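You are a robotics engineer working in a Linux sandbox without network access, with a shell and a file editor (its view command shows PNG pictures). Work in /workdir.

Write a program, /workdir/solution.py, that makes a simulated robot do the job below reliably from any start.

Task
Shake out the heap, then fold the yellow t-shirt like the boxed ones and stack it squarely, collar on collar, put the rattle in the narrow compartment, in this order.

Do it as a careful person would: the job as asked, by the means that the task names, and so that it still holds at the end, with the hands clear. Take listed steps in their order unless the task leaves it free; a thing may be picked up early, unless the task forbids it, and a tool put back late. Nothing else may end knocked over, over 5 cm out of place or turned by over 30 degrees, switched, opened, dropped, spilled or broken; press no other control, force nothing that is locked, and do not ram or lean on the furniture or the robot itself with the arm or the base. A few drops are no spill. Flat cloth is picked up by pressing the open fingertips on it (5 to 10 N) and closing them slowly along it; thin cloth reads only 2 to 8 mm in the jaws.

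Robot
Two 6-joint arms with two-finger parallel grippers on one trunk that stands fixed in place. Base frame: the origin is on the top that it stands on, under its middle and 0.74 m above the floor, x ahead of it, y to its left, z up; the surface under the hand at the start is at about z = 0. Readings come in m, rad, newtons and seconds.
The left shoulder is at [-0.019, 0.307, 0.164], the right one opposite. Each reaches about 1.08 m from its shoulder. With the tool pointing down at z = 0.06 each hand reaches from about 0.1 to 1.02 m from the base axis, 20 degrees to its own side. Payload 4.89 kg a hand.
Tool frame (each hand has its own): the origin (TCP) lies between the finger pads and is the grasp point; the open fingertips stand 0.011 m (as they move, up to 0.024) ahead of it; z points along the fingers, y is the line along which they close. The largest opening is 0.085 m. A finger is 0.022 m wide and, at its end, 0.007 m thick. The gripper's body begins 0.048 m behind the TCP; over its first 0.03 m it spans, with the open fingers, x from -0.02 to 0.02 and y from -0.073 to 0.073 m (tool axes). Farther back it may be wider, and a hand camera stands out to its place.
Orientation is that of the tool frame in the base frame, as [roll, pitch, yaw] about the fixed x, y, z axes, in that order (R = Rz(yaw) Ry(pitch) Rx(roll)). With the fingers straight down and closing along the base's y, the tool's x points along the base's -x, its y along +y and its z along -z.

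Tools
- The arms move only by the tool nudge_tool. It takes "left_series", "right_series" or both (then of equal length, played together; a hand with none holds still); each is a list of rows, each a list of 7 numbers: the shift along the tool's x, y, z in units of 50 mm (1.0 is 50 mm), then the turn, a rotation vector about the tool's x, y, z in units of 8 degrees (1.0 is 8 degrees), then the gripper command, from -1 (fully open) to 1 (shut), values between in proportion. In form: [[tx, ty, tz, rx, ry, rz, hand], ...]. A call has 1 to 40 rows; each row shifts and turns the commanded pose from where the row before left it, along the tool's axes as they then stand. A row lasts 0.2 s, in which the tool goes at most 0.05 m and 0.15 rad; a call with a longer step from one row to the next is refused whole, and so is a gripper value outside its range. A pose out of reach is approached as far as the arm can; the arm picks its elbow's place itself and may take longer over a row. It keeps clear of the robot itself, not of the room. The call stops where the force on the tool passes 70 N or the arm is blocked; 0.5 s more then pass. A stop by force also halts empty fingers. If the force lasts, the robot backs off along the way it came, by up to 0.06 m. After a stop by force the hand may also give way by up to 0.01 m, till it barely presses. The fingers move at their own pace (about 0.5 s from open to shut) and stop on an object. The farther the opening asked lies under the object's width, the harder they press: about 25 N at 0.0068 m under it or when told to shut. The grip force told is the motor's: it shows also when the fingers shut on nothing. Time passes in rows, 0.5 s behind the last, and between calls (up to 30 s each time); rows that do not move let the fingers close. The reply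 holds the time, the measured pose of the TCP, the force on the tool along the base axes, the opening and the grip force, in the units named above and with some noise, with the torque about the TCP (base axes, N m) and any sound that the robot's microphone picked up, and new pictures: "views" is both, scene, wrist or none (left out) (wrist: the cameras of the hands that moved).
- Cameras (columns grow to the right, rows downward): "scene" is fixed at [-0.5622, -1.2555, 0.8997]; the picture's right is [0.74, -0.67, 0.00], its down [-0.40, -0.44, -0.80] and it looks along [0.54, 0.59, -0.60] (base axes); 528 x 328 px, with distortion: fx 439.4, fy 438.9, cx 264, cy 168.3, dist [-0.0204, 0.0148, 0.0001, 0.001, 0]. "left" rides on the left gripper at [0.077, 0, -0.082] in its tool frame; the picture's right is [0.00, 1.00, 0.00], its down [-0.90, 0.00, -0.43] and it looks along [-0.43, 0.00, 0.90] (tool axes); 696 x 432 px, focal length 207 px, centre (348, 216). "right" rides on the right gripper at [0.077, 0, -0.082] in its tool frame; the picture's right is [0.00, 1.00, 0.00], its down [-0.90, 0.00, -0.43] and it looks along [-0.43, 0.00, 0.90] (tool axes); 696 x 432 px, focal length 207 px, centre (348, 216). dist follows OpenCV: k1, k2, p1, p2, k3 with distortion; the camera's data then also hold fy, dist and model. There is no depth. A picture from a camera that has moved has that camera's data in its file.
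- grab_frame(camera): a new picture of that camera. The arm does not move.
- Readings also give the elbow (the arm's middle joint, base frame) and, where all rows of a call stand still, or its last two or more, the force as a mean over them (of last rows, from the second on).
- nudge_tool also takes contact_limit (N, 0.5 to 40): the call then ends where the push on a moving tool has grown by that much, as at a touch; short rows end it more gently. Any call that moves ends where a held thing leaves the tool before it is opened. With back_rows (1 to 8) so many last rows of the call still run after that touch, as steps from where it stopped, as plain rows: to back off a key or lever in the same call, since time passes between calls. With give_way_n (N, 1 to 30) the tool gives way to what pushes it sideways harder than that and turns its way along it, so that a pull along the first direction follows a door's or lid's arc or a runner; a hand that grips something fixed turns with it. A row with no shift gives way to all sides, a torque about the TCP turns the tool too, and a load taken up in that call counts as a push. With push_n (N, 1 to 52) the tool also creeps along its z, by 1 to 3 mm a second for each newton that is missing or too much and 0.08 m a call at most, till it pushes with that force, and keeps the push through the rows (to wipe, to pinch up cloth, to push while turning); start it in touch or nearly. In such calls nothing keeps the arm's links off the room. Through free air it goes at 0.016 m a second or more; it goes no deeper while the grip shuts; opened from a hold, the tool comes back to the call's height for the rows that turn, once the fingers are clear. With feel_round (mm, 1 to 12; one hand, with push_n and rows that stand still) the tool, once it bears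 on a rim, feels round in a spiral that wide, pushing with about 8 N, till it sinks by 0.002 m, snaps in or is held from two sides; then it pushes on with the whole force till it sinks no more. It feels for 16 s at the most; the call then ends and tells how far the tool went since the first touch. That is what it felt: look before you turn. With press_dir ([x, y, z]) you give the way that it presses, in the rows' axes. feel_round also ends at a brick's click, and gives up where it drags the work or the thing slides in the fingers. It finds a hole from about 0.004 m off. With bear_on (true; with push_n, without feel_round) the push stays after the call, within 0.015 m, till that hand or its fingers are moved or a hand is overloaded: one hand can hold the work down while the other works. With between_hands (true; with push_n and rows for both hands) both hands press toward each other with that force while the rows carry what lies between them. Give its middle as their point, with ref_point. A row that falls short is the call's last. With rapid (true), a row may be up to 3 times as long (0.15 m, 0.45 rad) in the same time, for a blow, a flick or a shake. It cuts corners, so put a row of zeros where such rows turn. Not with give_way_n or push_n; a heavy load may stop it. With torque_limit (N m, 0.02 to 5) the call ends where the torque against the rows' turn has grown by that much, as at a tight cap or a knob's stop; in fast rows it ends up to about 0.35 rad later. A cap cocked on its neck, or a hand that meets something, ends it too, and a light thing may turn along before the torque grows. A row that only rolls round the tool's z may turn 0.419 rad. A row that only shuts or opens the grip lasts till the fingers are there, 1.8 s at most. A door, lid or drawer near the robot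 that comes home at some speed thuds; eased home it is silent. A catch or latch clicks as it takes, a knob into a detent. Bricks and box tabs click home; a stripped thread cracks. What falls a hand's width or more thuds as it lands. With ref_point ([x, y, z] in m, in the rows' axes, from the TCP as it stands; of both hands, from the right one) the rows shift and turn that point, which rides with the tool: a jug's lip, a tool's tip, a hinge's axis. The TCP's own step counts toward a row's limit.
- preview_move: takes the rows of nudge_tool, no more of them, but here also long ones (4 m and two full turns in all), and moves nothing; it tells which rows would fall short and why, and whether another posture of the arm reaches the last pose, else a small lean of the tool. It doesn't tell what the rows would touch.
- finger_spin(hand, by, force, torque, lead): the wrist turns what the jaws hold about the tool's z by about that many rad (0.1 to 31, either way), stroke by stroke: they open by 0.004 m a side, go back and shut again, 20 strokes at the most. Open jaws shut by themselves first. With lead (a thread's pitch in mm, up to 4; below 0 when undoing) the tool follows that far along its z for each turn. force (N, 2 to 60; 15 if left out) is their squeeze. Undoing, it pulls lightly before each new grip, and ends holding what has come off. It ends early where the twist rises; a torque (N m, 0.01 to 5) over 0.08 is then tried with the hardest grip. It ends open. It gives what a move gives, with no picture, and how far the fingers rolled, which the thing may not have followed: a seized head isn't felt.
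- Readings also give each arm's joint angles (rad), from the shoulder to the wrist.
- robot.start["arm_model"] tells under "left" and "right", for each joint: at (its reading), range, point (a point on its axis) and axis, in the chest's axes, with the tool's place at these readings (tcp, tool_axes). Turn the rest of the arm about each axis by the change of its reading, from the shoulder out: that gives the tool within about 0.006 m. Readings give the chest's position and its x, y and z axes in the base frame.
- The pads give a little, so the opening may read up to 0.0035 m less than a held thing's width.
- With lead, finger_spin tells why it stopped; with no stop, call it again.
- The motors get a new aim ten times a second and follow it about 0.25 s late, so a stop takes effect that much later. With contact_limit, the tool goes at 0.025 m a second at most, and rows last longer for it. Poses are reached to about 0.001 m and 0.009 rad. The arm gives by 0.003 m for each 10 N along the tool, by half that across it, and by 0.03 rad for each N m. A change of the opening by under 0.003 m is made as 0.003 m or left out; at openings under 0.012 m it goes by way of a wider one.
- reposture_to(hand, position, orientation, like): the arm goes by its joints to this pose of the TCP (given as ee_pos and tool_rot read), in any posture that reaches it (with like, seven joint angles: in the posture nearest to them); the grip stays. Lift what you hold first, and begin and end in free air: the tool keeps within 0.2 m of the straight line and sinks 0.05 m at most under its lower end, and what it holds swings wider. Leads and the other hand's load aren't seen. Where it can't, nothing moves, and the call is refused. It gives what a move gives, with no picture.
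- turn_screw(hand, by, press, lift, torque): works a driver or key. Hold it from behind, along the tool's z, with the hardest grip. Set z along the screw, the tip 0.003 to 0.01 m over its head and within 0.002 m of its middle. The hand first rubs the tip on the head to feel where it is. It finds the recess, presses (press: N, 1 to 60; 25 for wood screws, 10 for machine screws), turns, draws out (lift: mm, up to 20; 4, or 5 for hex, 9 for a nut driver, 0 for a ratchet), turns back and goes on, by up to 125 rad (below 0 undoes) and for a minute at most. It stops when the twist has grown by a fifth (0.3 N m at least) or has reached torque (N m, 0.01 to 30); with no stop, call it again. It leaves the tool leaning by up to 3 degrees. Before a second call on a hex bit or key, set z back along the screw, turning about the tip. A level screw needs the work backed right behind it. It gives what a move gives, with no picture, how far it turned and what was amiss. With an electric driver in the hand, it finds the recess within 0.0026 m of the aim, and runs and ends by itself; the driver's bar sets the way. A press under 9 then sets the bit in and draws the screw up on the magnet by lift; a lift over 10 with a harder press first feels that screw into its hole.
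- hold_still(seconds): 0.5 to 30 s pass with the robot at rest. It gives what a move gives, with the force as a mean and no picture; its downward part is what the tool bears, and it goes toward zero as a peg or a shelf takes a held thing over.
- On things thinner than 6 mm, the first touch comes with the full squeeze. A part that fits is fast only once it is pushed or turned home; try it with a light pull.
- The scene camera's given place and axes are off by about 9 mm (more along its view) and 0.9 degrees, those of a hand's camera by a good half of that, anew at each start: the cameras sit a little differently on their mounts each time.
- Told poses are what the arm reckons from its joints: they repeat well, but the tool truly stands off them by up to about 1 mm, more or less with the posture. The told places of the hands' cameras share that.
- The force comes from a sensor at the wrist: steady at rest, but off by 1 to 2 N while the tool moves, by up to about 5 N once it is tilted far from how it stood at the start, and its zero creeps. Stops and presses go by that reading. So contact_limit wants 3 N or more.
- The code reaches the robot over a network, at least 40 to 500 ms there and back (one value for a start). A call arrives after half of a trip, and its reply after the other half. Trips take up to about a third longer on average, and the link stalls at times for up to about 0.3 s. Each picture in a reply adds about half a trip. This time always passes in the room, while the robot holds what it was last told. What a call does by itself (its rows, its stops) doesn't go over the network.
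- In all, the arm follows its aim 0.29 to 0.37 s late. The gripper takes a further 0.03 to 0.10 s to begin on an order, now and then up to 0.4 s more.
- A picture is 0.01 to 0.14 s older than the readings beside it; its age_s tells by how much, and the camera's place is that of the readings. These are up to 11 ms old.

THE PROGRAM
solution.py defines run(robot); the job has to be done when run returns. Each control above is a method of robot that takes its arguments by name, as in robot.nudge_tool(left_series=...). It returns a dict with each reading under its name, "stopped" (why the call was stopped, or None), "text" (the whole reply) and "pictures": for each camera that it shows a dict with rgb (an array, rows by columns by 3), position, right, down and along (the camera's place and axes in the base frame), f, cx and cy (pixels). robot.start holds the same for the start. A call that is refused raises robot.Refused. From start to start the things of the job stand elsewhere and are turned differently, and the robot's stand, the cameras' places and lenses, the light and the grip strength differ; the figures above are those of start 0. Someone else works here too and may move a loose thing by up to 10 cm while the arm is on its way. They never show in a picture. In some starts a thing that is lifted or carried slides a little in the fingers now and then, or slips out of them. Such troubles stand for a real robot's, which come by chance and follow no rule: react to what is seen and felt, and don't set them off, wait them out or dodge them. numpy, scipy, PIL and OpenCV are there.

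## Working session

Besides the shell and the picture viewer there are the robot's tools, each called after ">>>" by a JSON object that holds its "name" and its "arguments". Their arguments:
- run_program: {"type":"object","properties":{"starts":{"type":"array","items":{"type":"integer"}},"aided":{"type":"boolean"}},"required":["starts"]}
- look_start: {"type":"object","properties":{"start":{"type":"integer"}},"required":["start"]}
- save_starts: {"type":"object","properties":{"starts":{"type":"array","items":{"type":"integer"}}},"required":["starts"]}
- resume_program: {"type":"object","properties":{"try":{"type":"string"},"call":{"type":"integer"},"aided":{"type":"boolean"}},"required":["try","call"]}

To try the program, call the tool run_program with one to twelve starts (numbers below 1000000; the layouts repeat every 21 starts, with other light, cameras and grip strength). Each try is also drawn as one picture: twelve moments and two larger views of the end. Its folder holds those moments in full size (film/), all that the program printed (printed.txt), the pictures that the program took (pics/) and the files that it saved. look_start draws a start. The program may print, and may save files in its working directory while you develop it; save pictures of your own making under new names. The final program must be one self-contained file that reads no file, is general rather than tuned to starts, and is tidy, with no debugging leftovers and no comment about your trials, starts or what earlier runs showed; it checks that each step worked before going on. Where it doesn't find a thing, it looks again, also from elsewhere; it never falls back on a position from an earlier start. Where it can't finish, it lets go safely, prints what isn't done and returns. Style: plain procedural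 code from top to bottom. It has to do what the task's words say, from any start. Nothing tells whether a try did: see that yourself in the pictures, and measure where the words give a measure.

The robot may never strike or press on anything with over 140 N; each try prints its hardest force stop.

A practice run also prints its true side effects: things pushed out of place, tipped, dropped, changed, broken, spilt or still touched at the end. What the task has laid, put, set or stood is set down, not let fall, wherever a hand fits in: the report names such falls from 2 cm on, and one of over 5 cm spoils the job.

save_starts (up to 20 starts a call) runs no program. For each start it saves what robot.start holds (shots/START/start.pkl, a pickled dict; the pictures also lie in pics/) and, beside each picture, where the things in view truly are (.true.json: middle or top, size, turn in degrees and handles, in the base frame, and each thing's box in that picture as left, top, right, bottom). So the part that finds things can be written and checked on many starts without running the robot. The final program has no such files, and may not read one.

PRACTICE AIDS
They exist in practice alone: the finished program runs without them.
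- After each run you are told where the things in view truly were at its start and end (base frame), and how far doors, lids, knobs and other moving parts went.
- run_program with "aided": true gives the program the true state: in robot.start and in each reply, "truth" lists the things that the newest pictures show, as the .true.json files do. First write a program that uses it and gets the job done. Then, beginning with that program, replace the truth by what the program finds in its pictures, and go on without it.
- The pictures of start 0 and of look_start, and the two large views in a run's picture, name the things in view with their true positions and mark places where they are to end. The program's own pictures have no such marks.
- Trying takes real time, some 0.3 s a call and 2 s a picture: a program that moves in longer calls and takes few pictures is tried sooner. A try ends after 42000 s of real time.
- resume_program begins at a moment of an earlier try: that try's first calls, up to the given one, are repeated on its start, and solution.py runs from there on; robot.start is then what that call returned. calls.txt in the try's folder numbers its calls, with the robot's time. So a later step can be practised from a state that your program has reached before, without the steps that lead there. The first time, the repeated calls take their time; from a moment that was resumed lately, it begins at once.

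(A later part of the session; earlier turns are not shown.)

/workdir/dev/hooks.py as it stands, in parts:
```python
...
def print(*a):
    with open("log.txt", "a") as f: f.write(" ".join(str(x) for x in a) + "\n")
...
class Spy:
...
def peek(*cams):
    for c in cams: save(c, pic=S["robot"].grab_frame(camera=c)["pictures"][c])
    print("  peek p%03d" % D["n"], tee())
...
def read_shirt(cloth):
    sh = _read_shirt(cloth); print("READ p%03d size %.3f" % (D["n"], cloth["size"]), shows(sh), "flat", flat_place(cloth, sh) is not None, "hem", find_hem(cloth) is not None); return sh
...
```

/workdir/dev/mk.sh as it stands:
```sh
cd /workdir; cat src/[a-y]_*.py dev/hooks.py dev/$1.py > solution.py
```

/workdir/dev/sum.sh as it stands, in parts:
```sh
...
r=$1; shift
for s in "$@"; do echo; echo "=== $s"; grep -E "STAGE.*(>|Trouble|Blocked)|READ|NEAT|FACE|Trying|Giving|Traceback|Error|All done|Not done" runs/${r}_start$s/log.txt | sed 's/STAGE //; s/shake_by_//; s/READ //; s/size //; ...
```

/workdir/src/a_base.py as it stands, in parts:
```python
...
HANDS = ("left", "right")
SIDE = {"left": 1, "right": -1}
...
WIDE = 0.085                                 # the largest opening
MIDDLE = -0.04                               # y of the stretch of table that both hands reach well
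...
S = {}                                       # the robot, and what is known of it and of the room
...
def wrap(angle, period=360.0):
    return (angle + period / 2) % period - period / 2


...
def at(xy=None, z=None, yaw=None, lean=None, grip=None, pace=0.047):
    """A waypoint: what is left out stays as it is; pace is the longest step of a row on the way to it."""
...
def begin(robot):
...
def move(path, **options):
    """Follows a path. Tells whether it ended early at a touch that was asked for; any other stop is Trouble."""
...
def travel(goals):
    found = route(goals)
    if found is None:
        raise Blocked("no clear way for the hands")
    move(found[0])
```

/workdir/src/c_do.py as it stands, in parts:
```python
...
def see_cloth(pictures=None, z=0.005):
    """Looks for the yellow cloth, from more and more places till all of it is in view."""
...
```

```bash
cd /workdir; R=runs/020_start; for x in "220 219" "220 241" "215 145" "215 105"; do set -- $x; sed -n "/STAGE t=$2 > shake_by_sh/,/READ/p" ${R}$1/log.txt | cut -c1-200 | grep -v cloth; done;  sed -n '/STAGE t=63 > shake_by_sh/,/READ/p' ${R}218/log.txt | cut -c1-300
```

```text
STAGE t=219 > shake_by_shoulders
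  plan room 0.009 cpu 0.6 {'left': array([  0.4  ,   0.163,  -0.003, -51.974,  -0.   ,   0.   ,   0.035]), 'right': array([  0.567,  -0.049,  -0.003, 128.026,  -0.   ,   0.   ,   0.035])} 40 -1.0
 87 move 17 rows t=224.8 dt=5.5 real 41 l [0.402 0.163 0.025] w=0.0348 F=[0.2, 1.9, 6.1] r [ 0.567 -0.047  0.025] w=0.0352 F=[-1.3, -0.1, 8.6] 
 88 move 17 rows t=229.0 dt=4.2 real 262 l [0.309 0.096 0.424] w=0.0033 F=[1.0, 0.6, -1.3] r [ 0.31  -0.177  0.424] w=0.0024 F=[0.2, 0.7, -0.4] 
 89 move 17 rows t=233.2 dt=4.2 real 182 l [0.644 0.097 0.417] w=0.0033 F=[-0.7, -0.6, -0.6] r [ 0.644 -0.176  0.419] w=0.0024 F=[-1.4, -1.5, -0.6] 
 90 move 21 rows t=238.1 dt=4.9 real 258 l [0.22  0.098 0.153] w=0.0352 F=[-0.3, 0.4, -0.3] r [ 0.221 -0.178  0.15 ] w=0.0348 F=[0.2, 0.0, -0.5] 
STAGE t=238 < shake_by_shoulders 
 91 move  8 rows t=240.6 dt=2.5 real 10 l [0.431 0.1   0.314] w=0.0851 F=[0.3, 0.5, -0.4] r [ 0.432 -0.179  0.313] w=0.0847 F=[-0.3, 0.3, -0.5] 
READ p014 size 0.130 score 1.44 front True col 1.0/1.0 sho 1.0/1.0 sle 0.4/0.4 cuf 0.3/0.0 sid 0.9/0.8 hem 0.9/0.8 flat True hem True
STAGE t=241 > shake_by_shoulders
  plan room 0.016 cpu 0.0 {'left': array([  0.255,   0.105,  -0.003, -93.652,   0.   ,   0.   ,   0.035]), 'right': array([ 0.247, -0.165, -0.003, 86.348,  0.   ,  0.   ,  0.035])} -22 1.0
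 94 move 12 rows t=245.2 dt=4.6 real 64 l [0.255 0.103 0.025] w=0.0343 F=[-1.4, 4.0, 20.0] r [ 0.248 -0.166  0.025] w=0.0352 F=[1.0, 1.9, -1.2] 
 95 move  1 rows t=246.8 dt=1.6 real 80 l [0.255 0.103 0.026] w=0.0343 F=[-0.1, 1.3, 1.1] r [ 0.248 -0.164  0.019] w=0.0387 F=[0.7, 0.1, 21.3] 
 96 move  1 rows t=248.4 dt=1.6 real 84 l [0.255 0.104 0.025] w=0.0343 F=[-0.5, -1.4, 5.9] r [ 0.247 -0.165  0.021] w=0.0372 F=[0.9, 1.2, 9.6] 
 97 move 15 rows t=252.3 dt=3.9 real 203 l [0.31  0.096 0.423] w=0.0048 F=[0.5, 0.3, -0.9] r [ 0.311 -0.175  0.419] w=0.0033 F=[0.0, 0.9, -1.0] 
 98 move 13 rows t=255.6 dt=3.3 real 152 l [0.184 0.096 0.422] w=0.0044 F=[0.7, 1.0, -0.7] r [ 0.184 -0.177  0.423] w=0.0033 F=[0.5, 1.4, -1.1] 
 99 move 21 rows t=260.6 dt=5.0 real 158 l [0.629 0.098 0.151] w=0.0348 F=[0.3, 0.2, -0.6] r [ 0.629 -0.177  0.152] w=0.0348 F=[-0.4, 0.4, -0.7] 
STAGE t=261 < shake_by_shoulders 
100 move  8 rows t=262.9 dt=2.3 real 8 l [0.429 0.099 0.314] w=0.0851 F=[0.5, 0.3, 0.0] r [ 0.43  -0.179  0.315] w=0.0851 F=[0.3, 0.1, -0.7] 
READ p015 size 0.138 score 1.79 front False col 0.9/0.9 sho 1.0/1.0 sle 0.8/1.0 cuf 0.2/0.9 sid 0.9/1.0 hem 0.9/1.0 flat True hem True
STAGE t=145 > shake_by_shoulders
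  plan room 0.024 cpu 0.0 {'left': array([  0.277,   0.09 ,  -0.003, -89.673,   0.   ,   0.   ,   0.035]), 'right': array([ 0.274, -0.18 , -0.003, 90.327,  0.   ,  0.   ,  0.035])} -22 1.0
 53 move 11 rows t=150.1 dt=5.2 real 132 l [0.279 0.09  0.025] w=0.0352 F=[-0.4, 2.2, 15.8] r [ 0.274 -0.18   0.024] w=0.0359 F=[-3.2, -3.8, 26.6] 
 54 move  1 rows t=151.2 dt=1.1 real 75 r [ 0.273 -0.18   0.028] w=0.0348 F=[-0.2, -0.8, -0.3] 
 55 move  1 rows t=152.3 dt=1.1 real 52 l [0.278 0.091 0.025] w=0.0344 F=[0.4, -0.3, 2.5] r [ 0.274 -0.18   0.026] w=0.0348 F=[-0.2, 0.1, 0.7] 
 56 move  1 rows t=153.4 dt=1.1 real 53 l [0.278 0.091 0.025] w=0.0344 F=[-0.1, 0.6, 4.7] r [ 0.274 -0.179  0.025] w=0.0352 F=[-0.2, -1.6, 8.3] 
 57 move 15 rows t=157.3 dt=3.9 real 242 l [0.31  0.096 0.423] w=0.0032 F=[0.4, -0.5, -0.2] r [ 0.31  -0.177  0.424] w=0.0032 F=[0.3, -0.4, -0.5] 
 58 move 13 rows t=161.0 dt=3.7 real 164 l [0.184 0.096 0.422] w=0.0032 F=[-0.3, 1.1, 0.6] r [ 0.185 -0.177  0.422] w=0.0032 F=[-0.3, -0.1, -0.3] 
 59 move 21 rows t=166.1 dt=5.1 real 255 l [0.63  0.097 0.153] w=0.0348 F=[0.5, 0.1, -0.2] r [ 0.629 -0.176  0.152] w=0.0352 F=[0.3, -0.6, -0.2] 
STAGE t=166 < shake_by_shoulders 
 60 move  8 rows t=168.7 dt=2.6 real 13 l [0.43  0.1   0.314] w=0.0851 F=[0.5, 0.2, 0.3] r [ 0.43  -0.179  0.314] w=0.0851 F=[0.6, -0.5, -0.4] 
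READ p010 size 0.131 score 1.28 front False col 0.5/0.7 sho 1.0/1.0 sle 0.5/0.4 cuf 0.0/0.4 sid 0.9/0.8 hem 0.6/0.8 flat True hem True
STAGE t=105 > shake_by_shoulders
  plan room 0.023 cpu 0.0 {'left': array([  0.28 ,   0.1  ,  -0.003, -91.398,   0.   ,   0.   ,   0.035]), 'right': array([ 0.269, -0.17 , -0.003, 88.602,  0.   ,  0.   ,  0.035])} -22 1.0
 39 move 11 rows t=109.5 dt=4.5 real 29 l [0.281 0.099 0.025] w=0.0352 F=[-1.2, 1.7, 9.3] r [ 0.269 -0.171  0.025] w=0.0352 F=[-0.5, -1.5, 7.4] 
 40 move 15 rows t=113.4 dt=3.9 real 161 l [0.31  0.096 0.424] w=0.0032 F=[0.5, -0.3, -0.4] r [ 0.31  -0.175  0.424] w=0.0036 F=[0.7, 0.3, -0.6] 
 41 move 13 rows t=116.9 dt=3.5 real 111 l [0.184 0.097 0.422] w=0.0032 F=[-0.6, 0.8, 0.4] r [ 0.184 -0.178  0.423] w=0.0036 F=[-0.2, -0.3, 0.0] 
 42 move 21 rows t=122.0 dt=5.1 real 175 l [0.63  0.096 0.153] w=0.0352 F=[0.3, 0.2, 0.0] r [ 0.629 -0.174  0.152] w=0.0352 F=[0.5, 0.3, -0.3] 
STAGE t=122 < shake_by_shoulders 
 43 move  8 rows t=124.5 dt=2.5 real 12 l [0.431 0.1   0.315] w=0.0851 F=[0.3, 0.4, 0.4] r [ 0.43  -0.179  0.314] w=0.0851 F=[0.8, -0.6, -0.1] 
READ p008 size 0.130 score 1.11 front False col 0.0/0.0 sho 0.1/0.0 sle 0.9/0.5 cuf 0.9/0.3 sid 1.0/1.0 hem 1.0/1.0 flat False hem True
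STAGE t=63 > shake_by_shoulders
  plan room 0.009 cpu 0.5 {'left': array([   0.555,   -0.044,   -0.003, -129.404,    0.   ,    0.   ,    0.035]), 'right': array([ 0.381, -0.251, -0.003, 50.596,  0.   ,  0.   ,  0.035])} 40 -1.0
 25 move 35 rows t=73.6 dt=10.9 real 70 l [ 0.557 -0.045  0.025] w=0.0357 F=[-1.3, 1.0, 6.3] r [ 0.381 -0.249  0.026] w=0.0354 F=[-2.0, -0.1, 7.1] 
 26 move 17 rows t=75.3 dt=1.7 real 131 l [ 0.557 -0.045  0.027] w=0.0031 F=[-0.3, 0.3, 1.9] r [ 0.382 -0.249  0.027] w=0.0048 F=[-0.3, 0.5, 3.7] stopped in row 5 (right hand): the force on the tool passed its limit at 86 N (the readings are from after the
STAGE t=75 < shake_by_shoulders Trouble a move ended early: stopped in row 5 (right hand): the force on the tool passed its limit at 86 N (the readings are from after the stop); the commanded pose is now the measured one
Trying again: a move ended early: stopped in row 5 (right hand): the force on the tool passed its limit at 86 N (the readings are from after the stop); the commanded pose is now the measured one
STAGE t=75 > set_down
 27 move  2 rows t=76.9 dt=1.6 real 86 l [ 0.557 -0.044  0.041] w=0.0031 F=[-0.1, -0.1, 0.0] r [ 0.383 -0.248  0.041] w=0.0048 F=[0.0, 0.8, -1.1] 
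 28 move  4 rows t=78.7 dt=1.8 real 61 l [ 0.558 -0.045  0.154] w=0.0401 F=[0.3, 0.7, 0.3] r [ 0.382 -0.249  0.154] w=0.0401 F=[0.0, 0.0, -0.7] 
STAGE t=79 < set_down 
 29 move  8 rows t=81.4 dt=2.7 real 11 l [0.43  0.1   0.314] w=0.0853 F=[0.2, -0.1, -0.1] r [ 0.43  -0.179  0.314] w=0.0853 F=[-0.6, 0.8, -0.8] 
  p006 cloth size 0.0885 whole True print 0 {'centre': [0.405, -0.07, 0.006], 'corners': [[0.291, -0.255, 0.041], [0.492, -0.237, 0.002], [0.598, 0.061, 0.003], [0.327, 0.19, 0.011]], 'top_z': 0.043, 'own_corners': [[0.491, -0.061, 0.023], [0.327, 0.19, 0.011], [0.6, 0.05, 0.002], [0.347, -0.231, 0.
READ p006 size 0.089 score 1.31 front False col 1.0/1.0 sho 1.0/1.0 sle 0.9/0.3 cuf 1.0/0.0 sid 0.9/0.0 hem 0.0/0.0 flat False hem False
```

```bash
cd /workdir; R=runs/020_start; RAW=1 python dev/big.py v/a.png 5 1.1 ${R}212/p01[5-9]* ${R}230/p01[0-4]* ${R}215/p01[012]* ${R}215/p01[89]* ${R}215/p017* ${R}220/p01[67]* ${R}212/p022* ${R}230/p017*
```

```text
(no output)
```

View /workdir/v/a.png

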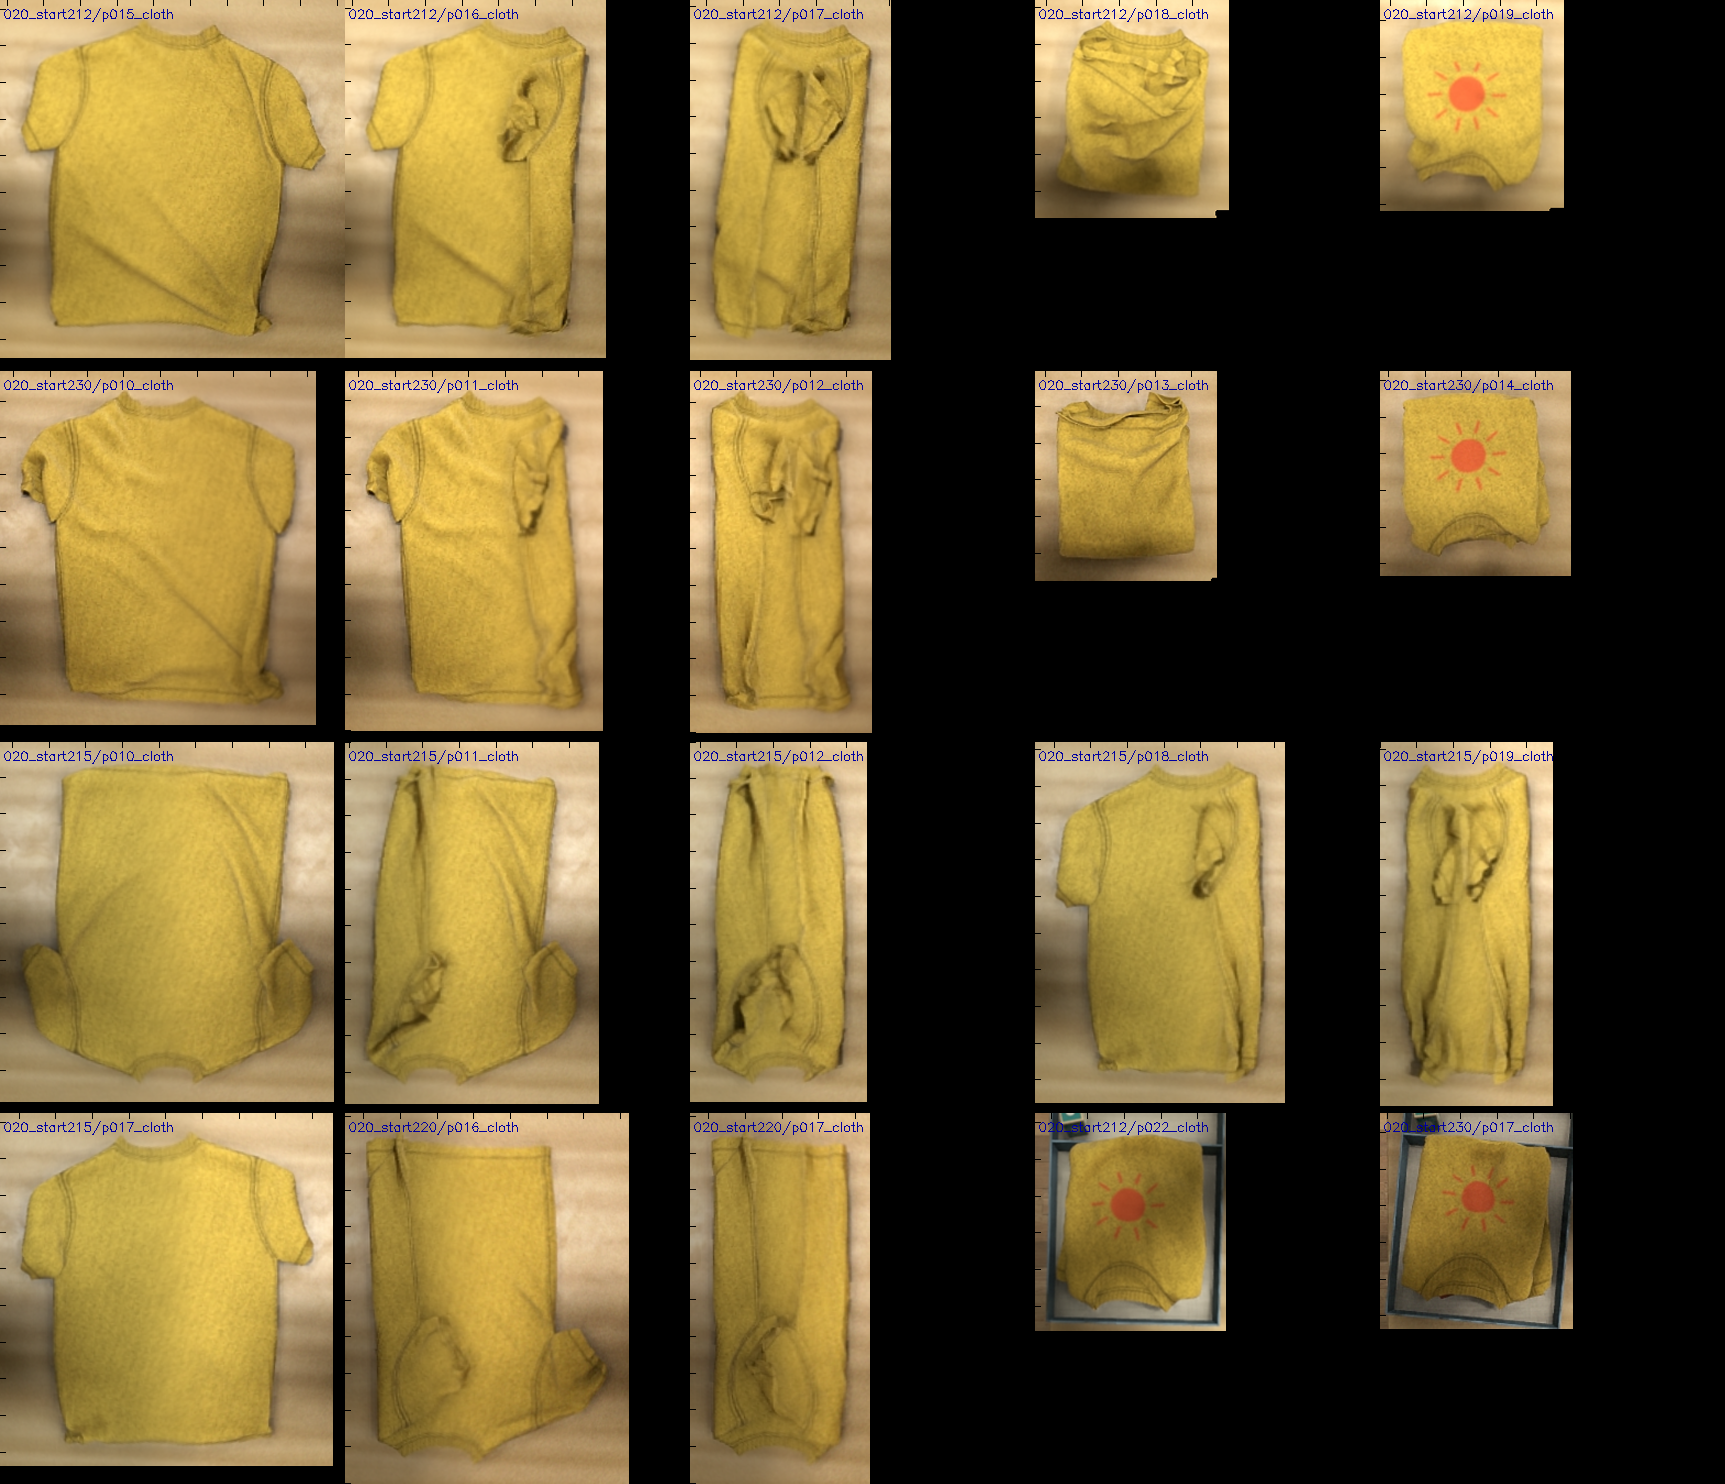

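```bash
cd /workdir; R=runs/020_start; python dev/big.py v/a.png 6 0.85 ${R}230/p00[567]* ${R}232/p00[89]* ${R}232/p010* ${R}216/p00[789]* ${R}216/p01[012]* ${R}217/p00[789]* ${R}217/p01[012]* ${R}213/p00[89]* ${R}213/p01[0123]* ${R}212/p00[89]* ${R}212/p01[01]* ${R}216/p01[45]*
```

```text
(no output)
```

View /workdir/v/a.png

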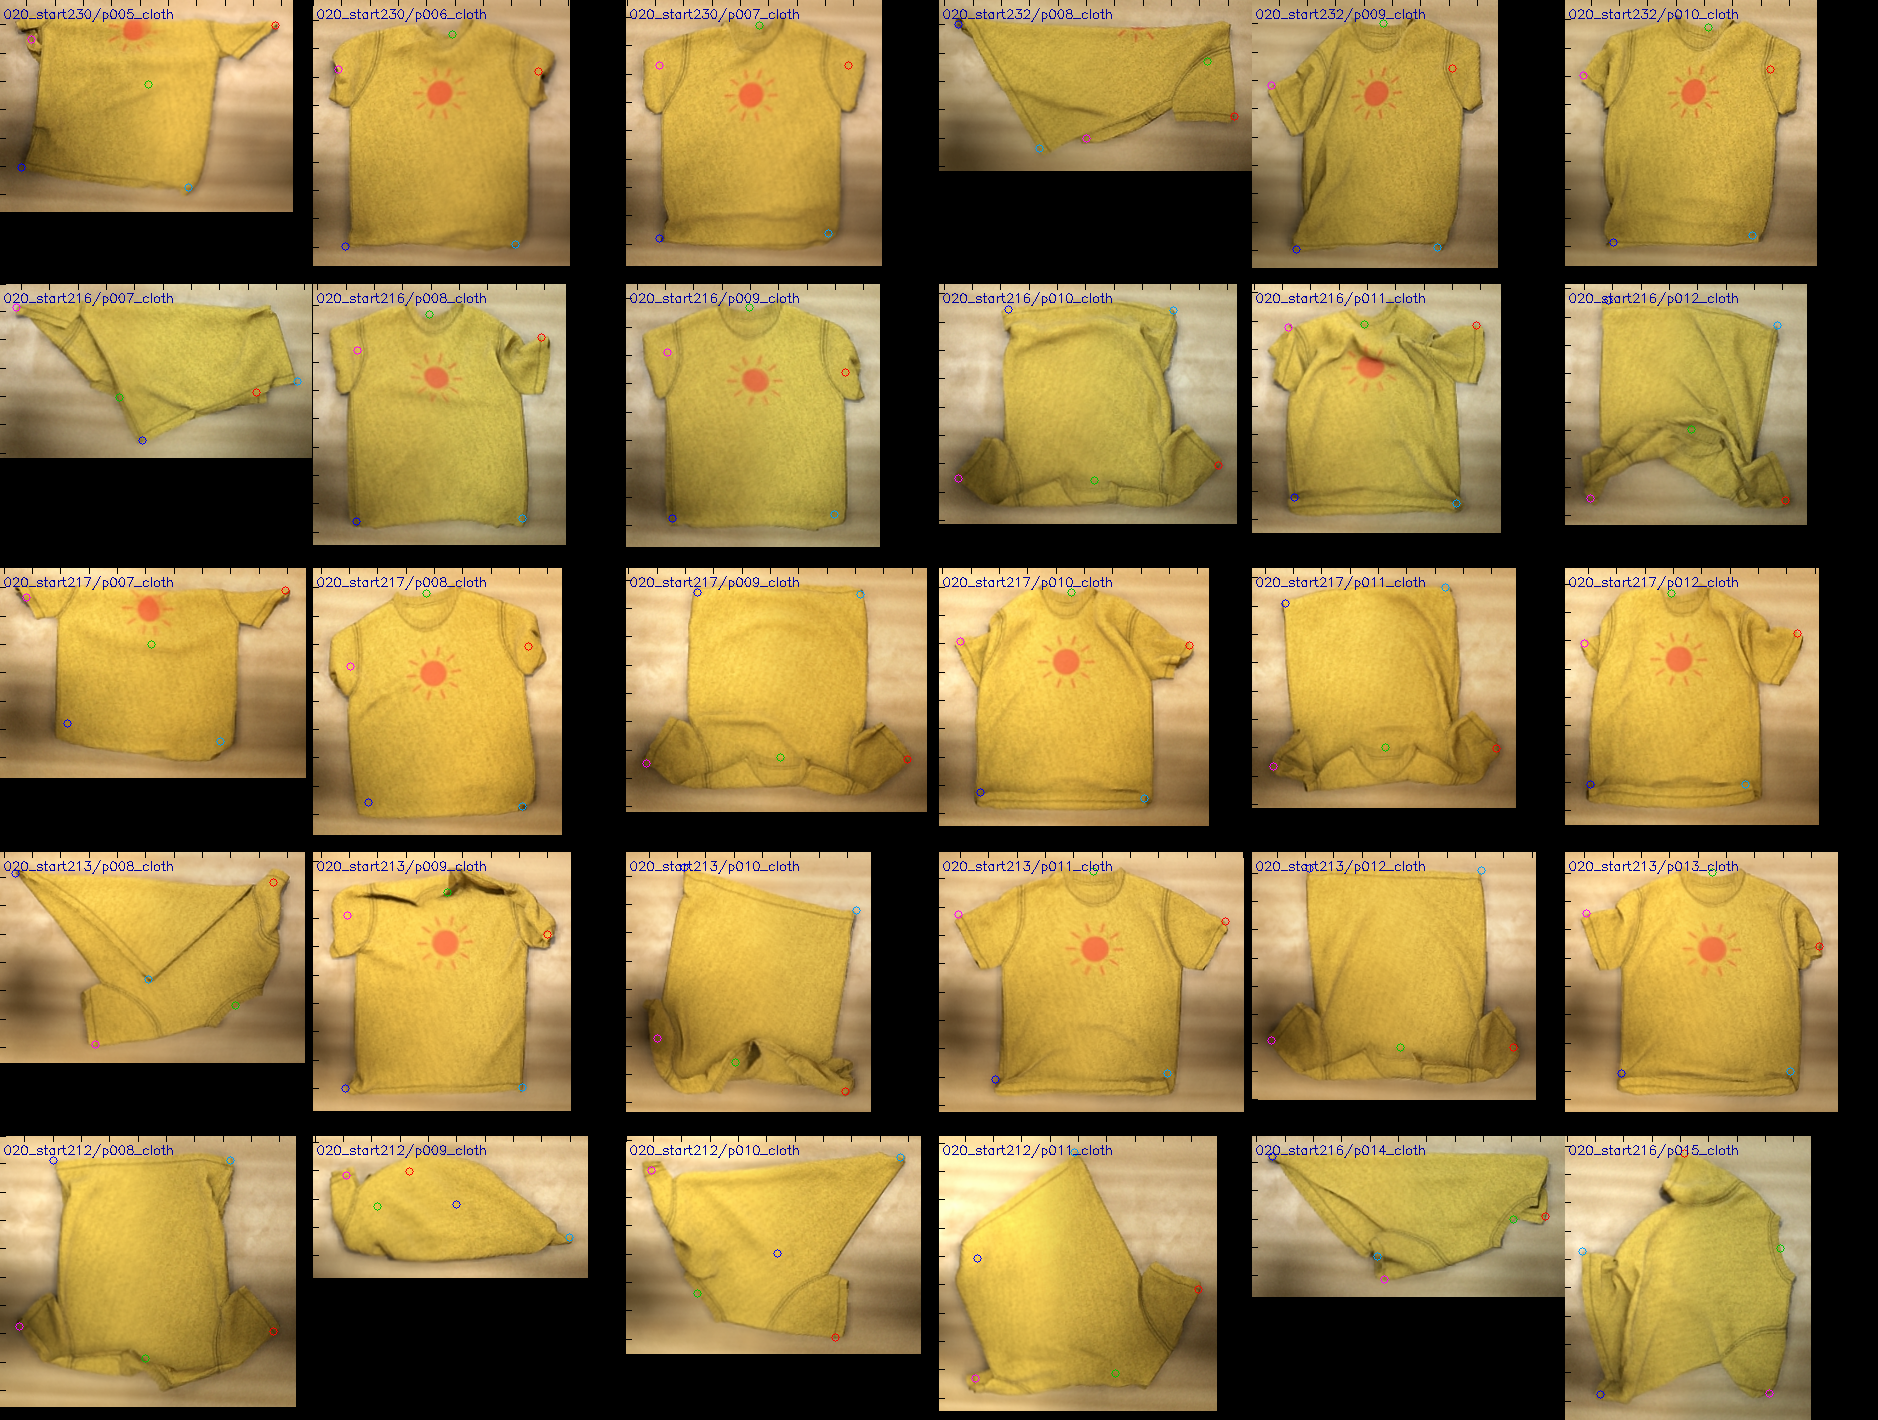

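```bash
cd /workdir; R=runs/020_start; sed -n '/STAGE t=76 > shake_by_sh/,/READ/p' ${R}220/log.txt | cut -c1-700; head -50 ${R}220/calls.txt | cut -c1-100 | tail -22; for s in 214 218 219 223; do grep -E "p0(08|09|11|14) cloth" ${R}$s/log.txt | sed 's/.*own_corners//' | cut -c1-250; done
```

```text
STAGE t=76 > shake_by_shoulders
  plan room 0.020 cpu 0.0 {'left': array([  0.272,   0.107,  -0.003, -91.882,   0.   ,   0.   ,   0.035]), 'right': array([ 0.263, -0.163, -0.003, 88.118,  0.   ,  0.   ,  0.035])} -22 1.0
 32 move 11 rows t=79.8 dt=3.8 real 37 l [0.272 0.106 0.025] w=0.0352 F=[-4.0, 5.2, 25.6] r [ 0.263 -0.163  0.025] w=0.0352 F=[0.1, -2.1, 12.1] 
 33 move  1 rows t=80.7 dt=0.9 real 40 l [0.272 0.106 0.028] w=0.0348 F=[-0.1, 0.3, 0.0] 
 34 move  1 rows t=81.7 dt=1.0 real 37 l [0.272 0.107 0.025] w=0.0348 F=[0.2, 0.2, 2.5] 
 35 move  1 rows t=82.6 dt=0.9 real 45 l [0.272 0.107 0.025] w=0.0352 F=[-1.1, 1.1, 8.2] 
 36 move 15 rows t=86.3 dt=3.7 real 264 l [0.309 0.095 0.424] w=0.0033 F=[0.1, 0.4, 0.0] r [ 0.31  -0.176  0.424] w=0.0029 F=[-0.5, 0.7, -0.8] 
 37 move 13 rows t=89.7 dt=3.4 real 130 l [0.185 0.097 0.423] w=0.0033 F=[0.1, 1.2, -0.5] r [ 0.184 -0.177  0.422] w=0.0029 F=[1.3, 0.6, -0.4] 
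 38 move 21 rows t=94.6 dt=4.9 real 179 l [0.628 0.097 0.15 ] w=0.0352 F=[0.4, 1.0, -0.2] r [ 0.629 -0.176  0.153] w=0.0352 F=[0.8, -0.3, -0.3] 
STAGE t=95 < shake_by_shoulders 
 39 move  8 rows t=96.9 dt=2.3 real 18 l [0.43  0.1   0.314] w=0.0851 F=[0.0, 0.7, 0.5] r [ 0.43  -0.18   0.314] w=0.0851 F=[0.9, 0.1, -0.7] 
  p007 cloth size 0.1253 whole True print 0 {'centre': [0.453, -0.037, 0.006], 'corners': [[0.227, -0.188, 0.002], [0.574, -0.239, 0.017], [0.562, 0.193, 0.001], [0.253, 0.124, 0.014]], 'top_z': 0.048, 'own_corners': [[0.227, -0.188, 0.002], [0.253, 0.124, 0.014], [0.56, 0.191, 0.008], [0.546, -0.253, 0.001]], 'lies_open': 0.85, 'neck': [0.545, -0.034, 0.008]}
READ p007 size 0.125 score 1.07 front False col 0.0/0.0 sho 0.0/0.0 sle 0.8/0.5 cuf 0.9/0.5 sid 0.9/1.0 hem 1.0/0.9 flat False hem True
29 76.0 s nudge_tool
30 76.1 s grab_frame
31 76.2 s grab_frame
32 79.8 s nudge_tool
33 80.7 s nudge_tool
34 81.7 s nudge_tool
35 82.6 s nudge_tool
36 86.3 s nudge_tool
37 89.7 s nudge_tool
38 94.6 s nudge_tool
39 96.9 s nudge_tool
40 97.0 s grab_frame
41 97.2 s grab_frame
42 101.7 s nudge_tool
43 102.6 s nudge_tool
44 106.6 s nudge_tool
45 110.0 s nudge_tool
46 115.1 s nudge_tool
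47 117.4 s nudge_tool
48 117.5 s grab_frame
49 117.7 s grab_frame
50 121.2 s nudge_tool
': [[0.237, -0.192, 0.003], [0.238, 0.118, 0.013], [0.545, 0.196, 0.01], [0.547, -0.205, 0.001]], 'lies_open': 0.86, 'neck': [0.576, -0.03, 0.021]}
': [[0.64, -0.177, 0.024], [0.637, 0.114, 0.014], [0.31, 0.192, 0.007], [0.347, -0.252, 0.001]], 'lies_open': 0.94, 'neck': [0.233, -0.045, 0.002]}
': [[0.391, 0.048, 0.001], [0.44, 0.194, 0.002], [0.36, -0.017, 0.001], [0.254, -0.141, 0.001]], 'lies_open': 0.44, 'neck': [0.421, -0.228, 0.002]}
': [[0.308, 0.197, 0.004], [0.514, 0.019, 0.002], [0.391, -0.274, 0.001], [0.522, -0.026, 0.006]], 'lies_open': 0.51, 'neck': [0.378, -0.242, 0.012]}
': [[0.619, -0.192, 0.002], [0.634, 0.11, 0.007], [0.352, 0.133, 0.001], [0.333, -0.197, 0.004]], 'lies_open': 0.89, 'neck': [0.221, -0.026, 0.002]}
': [[0.235, -0.187, 0.013], [0.236, 0.12, 0.004], [0.559, 0.197, 0.011], [0.545, -0.257, 0.014]], 'lies_open': 0.86, 'neck': [0.564, -0.03, 0.019]}
': [[0.244, -0.194, 0.002], [0.242, 0.101, 0.002], [0.531, 0.145, 0.001], [0.56, -0.212, 0.001]], 'lies_open': 0.82, 'neck': [0.549, -0.033, 0.007]}
': [[0.604, -0.204, 0.009], [0.599, 0.109, 0.002], [0.277, 0.188, 0.016], [0.3, -0.217, 0.001]], 'lies_open': 0.82, 'neck': [0.29, -0.032, 0.015]}
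': [[0.371, 0.038, 0.01], [0.337, -0.044, 0.001], [0.325, 0.154, 0.001], [0.433, -0.281, 0.012]], 'lies_open': 0.33, 'neck': [0.373, -0.052, 0.005]}
': [[0.605, -0.195, 0.002], [0.592, 0.114, 0.002], [0.314, 0.195, 0.001], [0.307, -0.285, 0.019]], 'lies_open': 0.73, 'neck': [0.39, -0.044, 0.006]}
': [[0.245, -0.214, 0.002], [0.236, 0.097, 0.013], [0.545, 0.182, 0.001], [0.558, -0.28, 0.003]], 'lies_open': 0.9, 'neck': [0.604, -0.043, 0.027]}
': [[0.62, -0.193, 0.013], [0.608, 0.106, 0.018], [0.318, 0.15, 0.013], [0.319, -0.26, 0.009]], 'lies_open': 0.83, 'neck': [0.254, -0.039, 0.008]}
': [[0.449, -0.045, 0.002], [0.362, -0.28, 0.027], [0.421, -0.262, 0.007], [0.301, 0.169, 0.012]], 'lies_open': 0.4, 'neck': [0.438, -0.025, 0.018]}
': [[0.413, -0.264, 0.007], [0.422, -0.057, 0.001], [0.392, -0.175, 0.003], [0.404, 0.002, 0.001]], 'lies_open': 0.28, 'neck': [0.426, -0.247, 0.013]}
': [[0.463, -0.021, 0.027], [0.307, 0.216, 0.021], [0.587, 0.065, 0.007], [0.274, -0.254, 0.01]], 'lies_open': 0.65, 'neck': [0.505, -0.178, 0.002]}
': [[0.261, -0.216, 0.002], [0.235, 0.093, 0.002], [0.552, 0.188, 0.011], [0.584, -0.257, 0.009]], 'lies_open': 0.85, 'neck': [0.565, -0.039, 0.008]}
```

```bash
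cd /workdir; cat > dev/e12.py <<'E'
def run(robot):
    begin(Spy(robot)); S["wall"] = 0.7375
    for h in HANDS: S["pose"][h][3] = -90 * SIDE[h] + wrap(S["pose"][h][3] + 90 * SIDE[h])
    try:
        last, Z = 0.605, 0.005
        travel({"right": at((last - 0.11, MIDDLE), 0.03, 0, (0, 0), WIDE)}); peek("right")
        move({"right": [at(z=Z - 0.013, pace=0.015), at((last - 0.03, MIDDLE), pace=0.025)]}); peek("right")
        move({"right": [at((last + 0.02, MIDDLE), pace=0.025)]}); peek("right")
        move({"right": [at((last + 0.075, MIDDLE), pace=0.025), at(z=0.02)]}); peek("right")
        read_shirt(see_cloth())
    except Exception:
        print(traceback.format_exc())
E
sh dev/mk.sh e12; python -c "import solution"
```

```text
(no output)
```

>>> {"name": "resume_program", "arguments": {"try": "020_start220", "call": 38, "aided": true}}

```text
start 220: the program ran to its end; ended at 109 s after 11 calls; force stops 0; side effects: none; picture: runs/021_start220/film.png
truly, at the start (base frame, m): yellow t-shirt middle [0.56, -0.681, 0.028], its own corners (two of the hem, then the upper outer ends) [[0.5, -0.655, 0.002], [0.516, -0.745, 0.002], [0.542, -0.776, 0.001], [0.528, -0.593, 0.001]], the middle of its top edge [0.656, -0.716, 0.002], 20% lying open; rattle middle [0.1, 0.11, 0.016], turned -103.0 degrees; narrow compartment top [0.078, -0.667, 0.004], turned -90.0 degrees; folded red t-shirt middle [0.251, -0.669, 0.035], turned -89.0 degrees; light switch rocker middle [0.734, -0.85, 0.403], turned to 7.0 degrees (shut -7.0, open 7.0); folded green t-shirt middle [0.258, -0.667, 0.014], turned -91.0 degrees; keepsake box middle [0.215, -0.667, 0.015], turned -90.0 degrees
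truly, at the end (base frame, m): yellow t-shirt middle [0.594, -0.031, 0.006], its own corners (two of the hem, then the upper outer ends) [[0.367, -0.162, 0.015], [0.399, 0.126, 0.009], [0.688, 0.186, 0.008], [0.645, -0.245, 0.001]], the middle of its top edge [0.693, -0.036, 0.013], 82% lying open; rattle middle [0.1, 0.11, 0.016], turned -103.0 degrees; narrow compartment top [0.078, -0.667, 0.004], turned -90.0 degrees
truly, parts that move: light switch rocker turns from -7 (shut) to 7 (open) degrees: 7 at the start, 7 to 7 on the way, 7 at the end
```

```bash
cd /workdir; cut -c1-200 runs/021_start220/log.txt; cat dev/peeks.py; python dev/peeks.py v/a.png 2 1.2 runs/021_start220/p00[1-4]*; python dev/big.py v/b.png 2 1.5 runs/020_start220/p007* runs/021_start220/p005*
```

```text
  1 move 16 rows t=98.5 dt=3.9 real 26 l [0.42  0.359 0.224] w=0.0851 F=[-0.2, 0.2, 0.3] r [ 0.495 -0.04   0.053] w=0.0851 F=[0.2, 0.0, 0.2] 
  peek p001 {'centre': [0.453, -0.037, 0.006], 'corners': [[0.227, -0.188, 0.002], [0.574, -0.239, 0.017], [0.562, 0.193, 0.001], [0.253, 0.124, 0.014]], 'top_z': 0.048, 'own_corners': [[0.227, -0.188
  3 move  7 rows t=101.1 dt=2.6 real 33 r [ 0.575 -0.04   0.016] w=0.0851 F=[-0.3, 0.3, -1.1] 
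  peek p002 {'centre': [0.496, -0.035, 0.006], 'corners': [[0.268, -0.177, 0.01], [0.598, -0.24, 0.015], [0.624, 0.154, 0.003], [0.294, 0.13, 0.005]], 'top_z': 0.05, 'own_corners': [[0.268, -0.177, 0.
  5 move  2 rows t=102.4 dt=1.3 real 30 r [ 0.625 -0.041  0.016] w=0.0851 F=[-0.2, 0.3, -0.5] 
  peek p003 {'centre': [0.543, -0.033, 0.006], 'corners': [[0.316, -0.17, 0.015], [0.63, -0.237, 0.016], [0.672, 0.153, 0.002], [0.344, 0.133, 0.005]], 'top_z': 0.051, 'own_corners': [[0.316, -0.17, 0
  7 move  4 rows t=104.2 dt=1.8 real 73 r [ 0.68  -0.04   0.044] w=0.0851 F=[0.3, -0.2, -0.7] 
  peek p004 {'centre': [0.595, -0.032, 0.007], 'corners': [[0.368, -0.163, 0.005], [0.695, -0.222, 0.004], [0.723, 0.153, 0.002], [0.4, 0.135, 0.008]], 'top_z': 0.051, 'own_corners': [[0.368, -0.16, 0
  9 move 16 rows t=108.5 dt=4.3 real 40 l [0.43  0.1   0.314] w=0.0851 F=[0.4, 0.6, 0.3] r [ 0.43  -0.18   0.313] w=0.0851 F=[0.7, 0.3, -0.5] 
  p005 cloth size 0.1186 whole True print 0 {'centre': [0.594, -0.031, 0.006], 'corners': [[0.367, -0.163, 0.004], [0.695, -0.222, 0.004], [0.723, 0.154, 0.002], [0.4, 0.136, 0.006]], 'top_z': 0.05, '
READ p005 size 0.119 score 0.69 front False col 0.0/0.0 sho 0.2/0.3 sle 0.3/0.7 cuf 0.0/0.8 sid 0.7/0.7 hem 0.0/0.0 flat False hem True
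# peeks.py out cols scale files... : wrist peeks as views from above round the shirt
exec(open('/workdir/dev/off.py').read())
out,cols,sc=sys.argv[1],int(sys.argv[2]),float(sys.argv[3]); ims=[]
for f in sys.argv[4:]:
    d=pickle.load(open(f,'rb'))
    if 'pic' in d: im=d['pic']['rgb'].copy()
    else: im=d['pictures'][0]['rgb'].copy()
    label(im,f[5:-4],18); ims.append(im)
sheet(out,ims,cols,sc)
```

View /workdir/v/a.png

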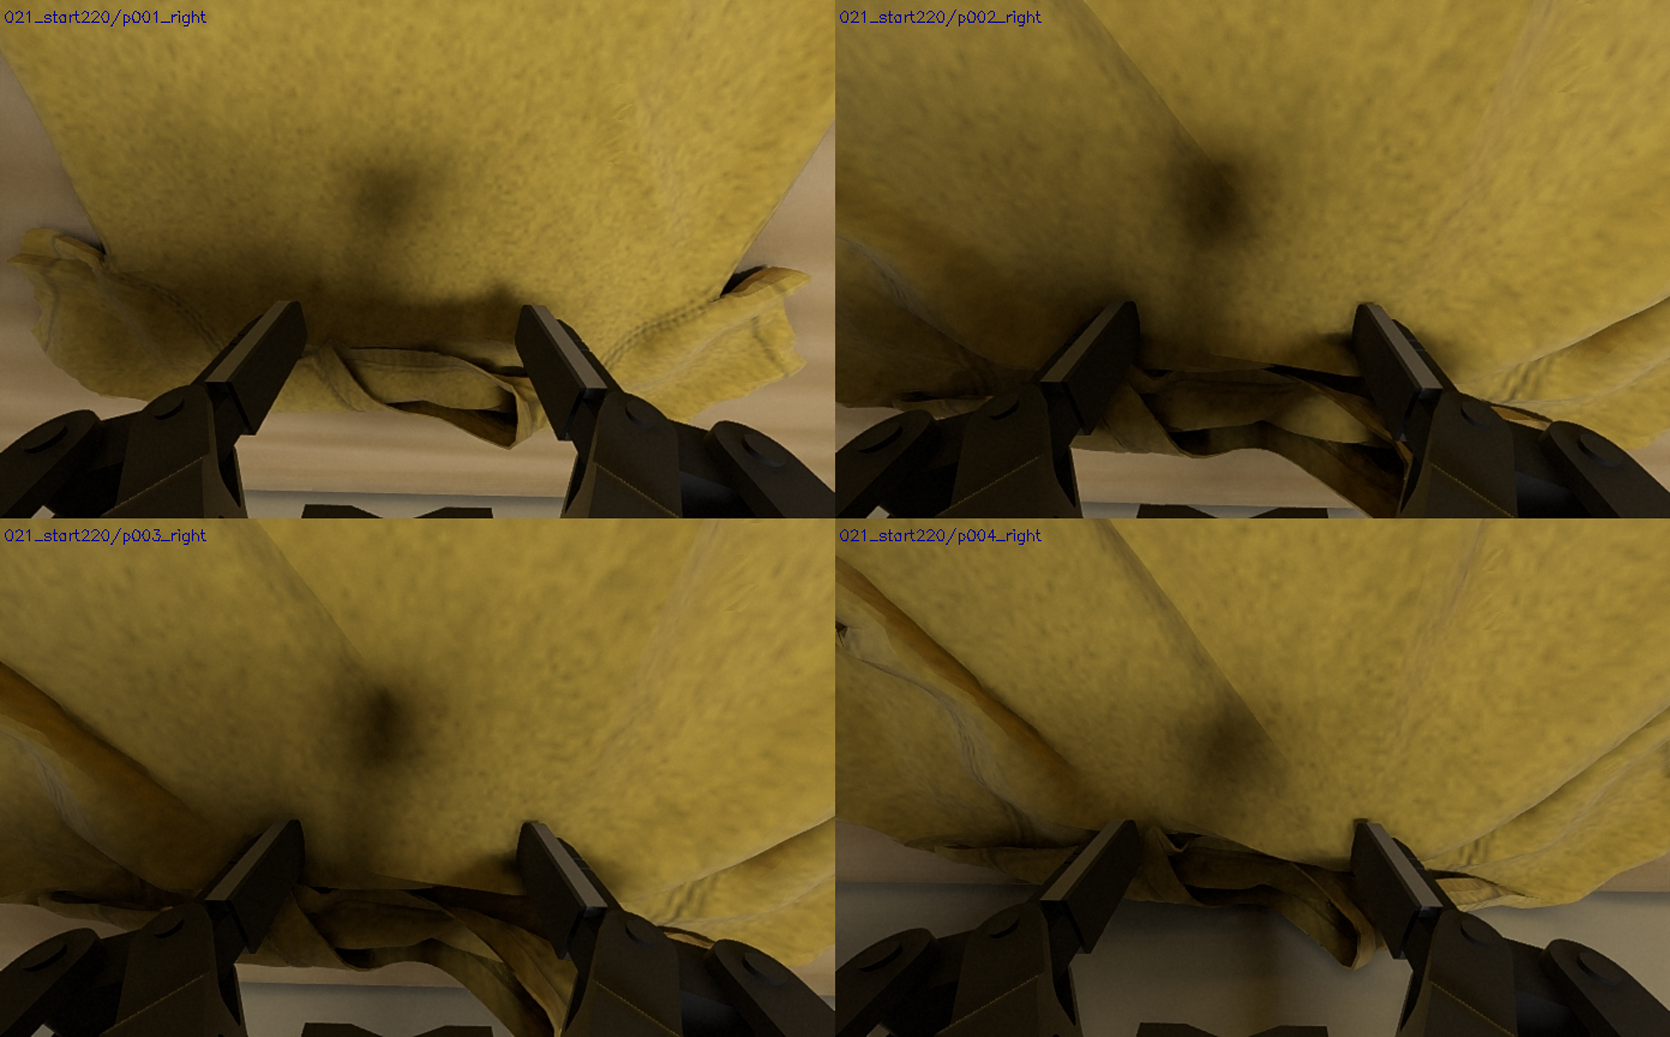

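View /workdir/v/b.png

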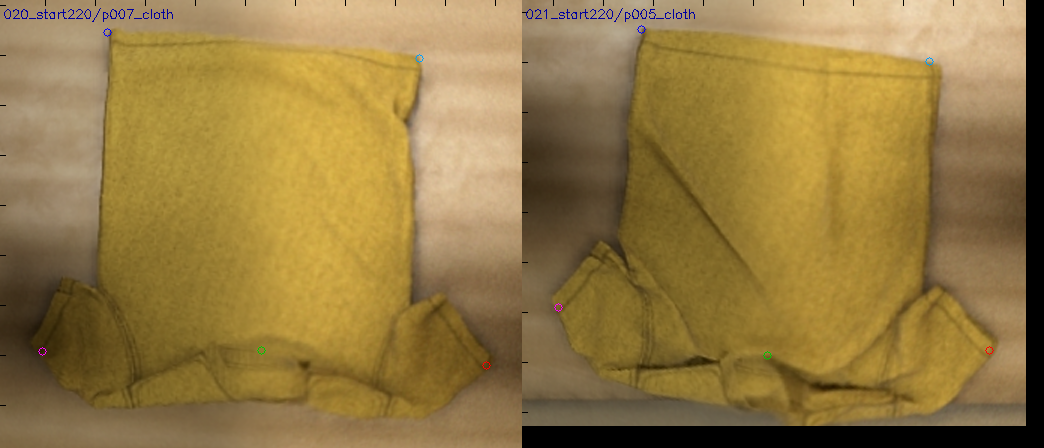

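```bash
cd /workdir; cat > dev/e12.py <<'E'
def run(robot):
    begin(Spy(robot)); S["wall"] = 0.7375
    for h in HANDS: S["pose"][h][3] = -90 * SIDE[h] + wrap(S["pose"][h][3] + 90 * SIDE[h])
    try:
        last, Z = 0.605, 0.005
        travel({"right": at((last - 0.10, MIDDLE), 0.03, 0, (0, 0), WIDE), "left": at((last - 0.32, MIDDLE), 0.02, 0, (0, 0), WIDE)})
        move({"right": [at(z=Z - 0.013, pace=0.015), at(), at((last - 0.03, MIDDLE), pace=0.025)], "left": [at(z=-0.013 - 0.001, pace=0.015)]}); peek("right")
        move({"right": [at((last + 0.02, MIDDLE), pace=0.025)]}); peek("right")
        move({"right": [at((last + 0.075, MIDDLE), pace=0.025), at(z=0.02)]}); peek("right")
        read_shirt(see_cloth())
    except Exception:
        print(traceback.format_exc())
E
sh dev/mk.sh e12; python -c "import solution"
```

```text
(no output)
```

>>> {"name": "resume_program", "arguments": {"try": "020_start220", "call": 38, "aided": true}}

```text
start 220: the program ran to its end; ended at 106 s after 6 calls; force stops 0; side effects: keepsake tee is still touched; picture: runs/022_start220/film.png
truly, at the start (base frame, m): yellow t-shirt middle [0.56, -0.681, 0.028], its own corners (two of the hem, then the upper outer ends) [[0.5, -0.655, 0.002], [0.516, -0.745, 0.002], [0.542, -0.776, 0.001], [0.528, -0.593, 0.001]], the middle of its top edge [0.656, -0.716, 0.002], 20% lying open; rattle middle [0.1, 0.11, 0.016], turned -103.0 degrees; narrow compartment top [0.078, -0.667, 0.004], turned -90.0 degrees; folded red t-shirt middle [0.251, -0.669, 0.035], turned -89.0 degrees; light switch rocker middle [0.734, -0.85, 0.403], turned to 7.0 degrees (shut -7.0, open 7.0); folded green t-shirt middle [0.258, -0.667, 0.014], turned -91.0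 degrees; keepsake box middle [0.215, -0.667, 0.015], turned -90.0 degrees
truly, at the end (base frame, m): yellow t-shirt middle [0.52, -0.033, 0.008], its own corners (two of the hem, then the upper outer ends) [[0.291, -0.142, 0.015], [0.337, 0.095, 0.01], [0.584, 0.167, 0.009], [0.578, -0.241, 0.003]], the middle of its top edge [0.72, -0.039, 0.002], 80% lying open; rattle middle [0.1, 0.11, 0.016], turned -103.0 degrees; narrow compartment top [0.078, -0.667, 0.004], turned -90.0 degrees
truly, parts that move: light switch rocker turns from -7 (shut) to 7 (open) degrees: 7 at the start, 7 to 7 on the way, 7 at the end
```

```bash
cd /workdir; R=$(ls -d runs/* | tail -1); cut -c1-200 $R/log.txt; python dev/big.py v/a.png 2 1.5 $R/p*
```

```text
  1 move 28 rows t=101.0 dt=6.4 real 24 l [ 0.285 -0.04   0.043] w=0.0851 F=[-0.1, 0.3, 0.7] r [ 0.505 -0.04   0.053] w=0.0851 F=[0.3, 0.0, -0.5] 
  2 move  7 rows t=103.1 dt=2.1 real 32 l [ 0.288 -0.04   0.013] w=0.0856 F=[6.5, 1.5, 5.9] r [ 0.572 -0.04   0.015] w=0.0851 F=[-8.7, -0.5, 0.7] 
  peek p001 {'centre': [0.47, -0.037, 0.005], 'corners': [[0.238, -0.175, 0.007], [0.544, -0.257, 0.008], [0.627, 0.116, 0.002], [0.28, 0.121, 0.007]], 'top_z': 0.029, 'own_corners': [[0.238, -0.173, 
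  4 move  2 rows t=104.4 dt=1.3 real 25 r [ 0.616 -0.04   0.014] w=0.0851 F=[-27.0, -0.5, 2.1] 
  peek p002 {'centre': [0.493, -0.034, 0.005], 'corners': [[0.26, -0.153, 0.003], [0.56, -0.246, 0.007], [0.708, 0.009, 0.016], [0.308, 0.111, 0.012]], 'top_z': 0.03, 'own_corners': [[0.265, -0.146, 0
  6 move  4 rows t=106.1 dt=1.7 real 32 r [ 0.661 -0.039  0.036] w=0.0851 F=[-57.2, -0.4, -3.6] 
Traceback (most recent call last):
  File "solution.py", line 1509, in run
    move({"right": [at((last + 0.075, MIDDLE), pace=0.025), at(z=0.02)]}); peek("right")
    ~~~~^^^^^^^^^^^^^^^^^^^^^^^^^^^^^^^^^^^^^^^^^^^^^^^^^^^^^^^^^^^^^^^^^
  File "solution.py", line 266, in move
    raise Trouble("a move ended early: %s" % (reply["stopped"] or "it fell short"))
<run_path>.Trouble: a move ended early: it fell short
Traceback (most recent call last):
  File "/workdir/dev/big.py", line 5, in <module>
    d=pickle.load(open(f,'rb')); S['wall']=d['wall']
                  ~~~~^^^^^^^^
IsADirectoryError: [Errno 21] Is a directory: 'runs/022_start220/pics'
```

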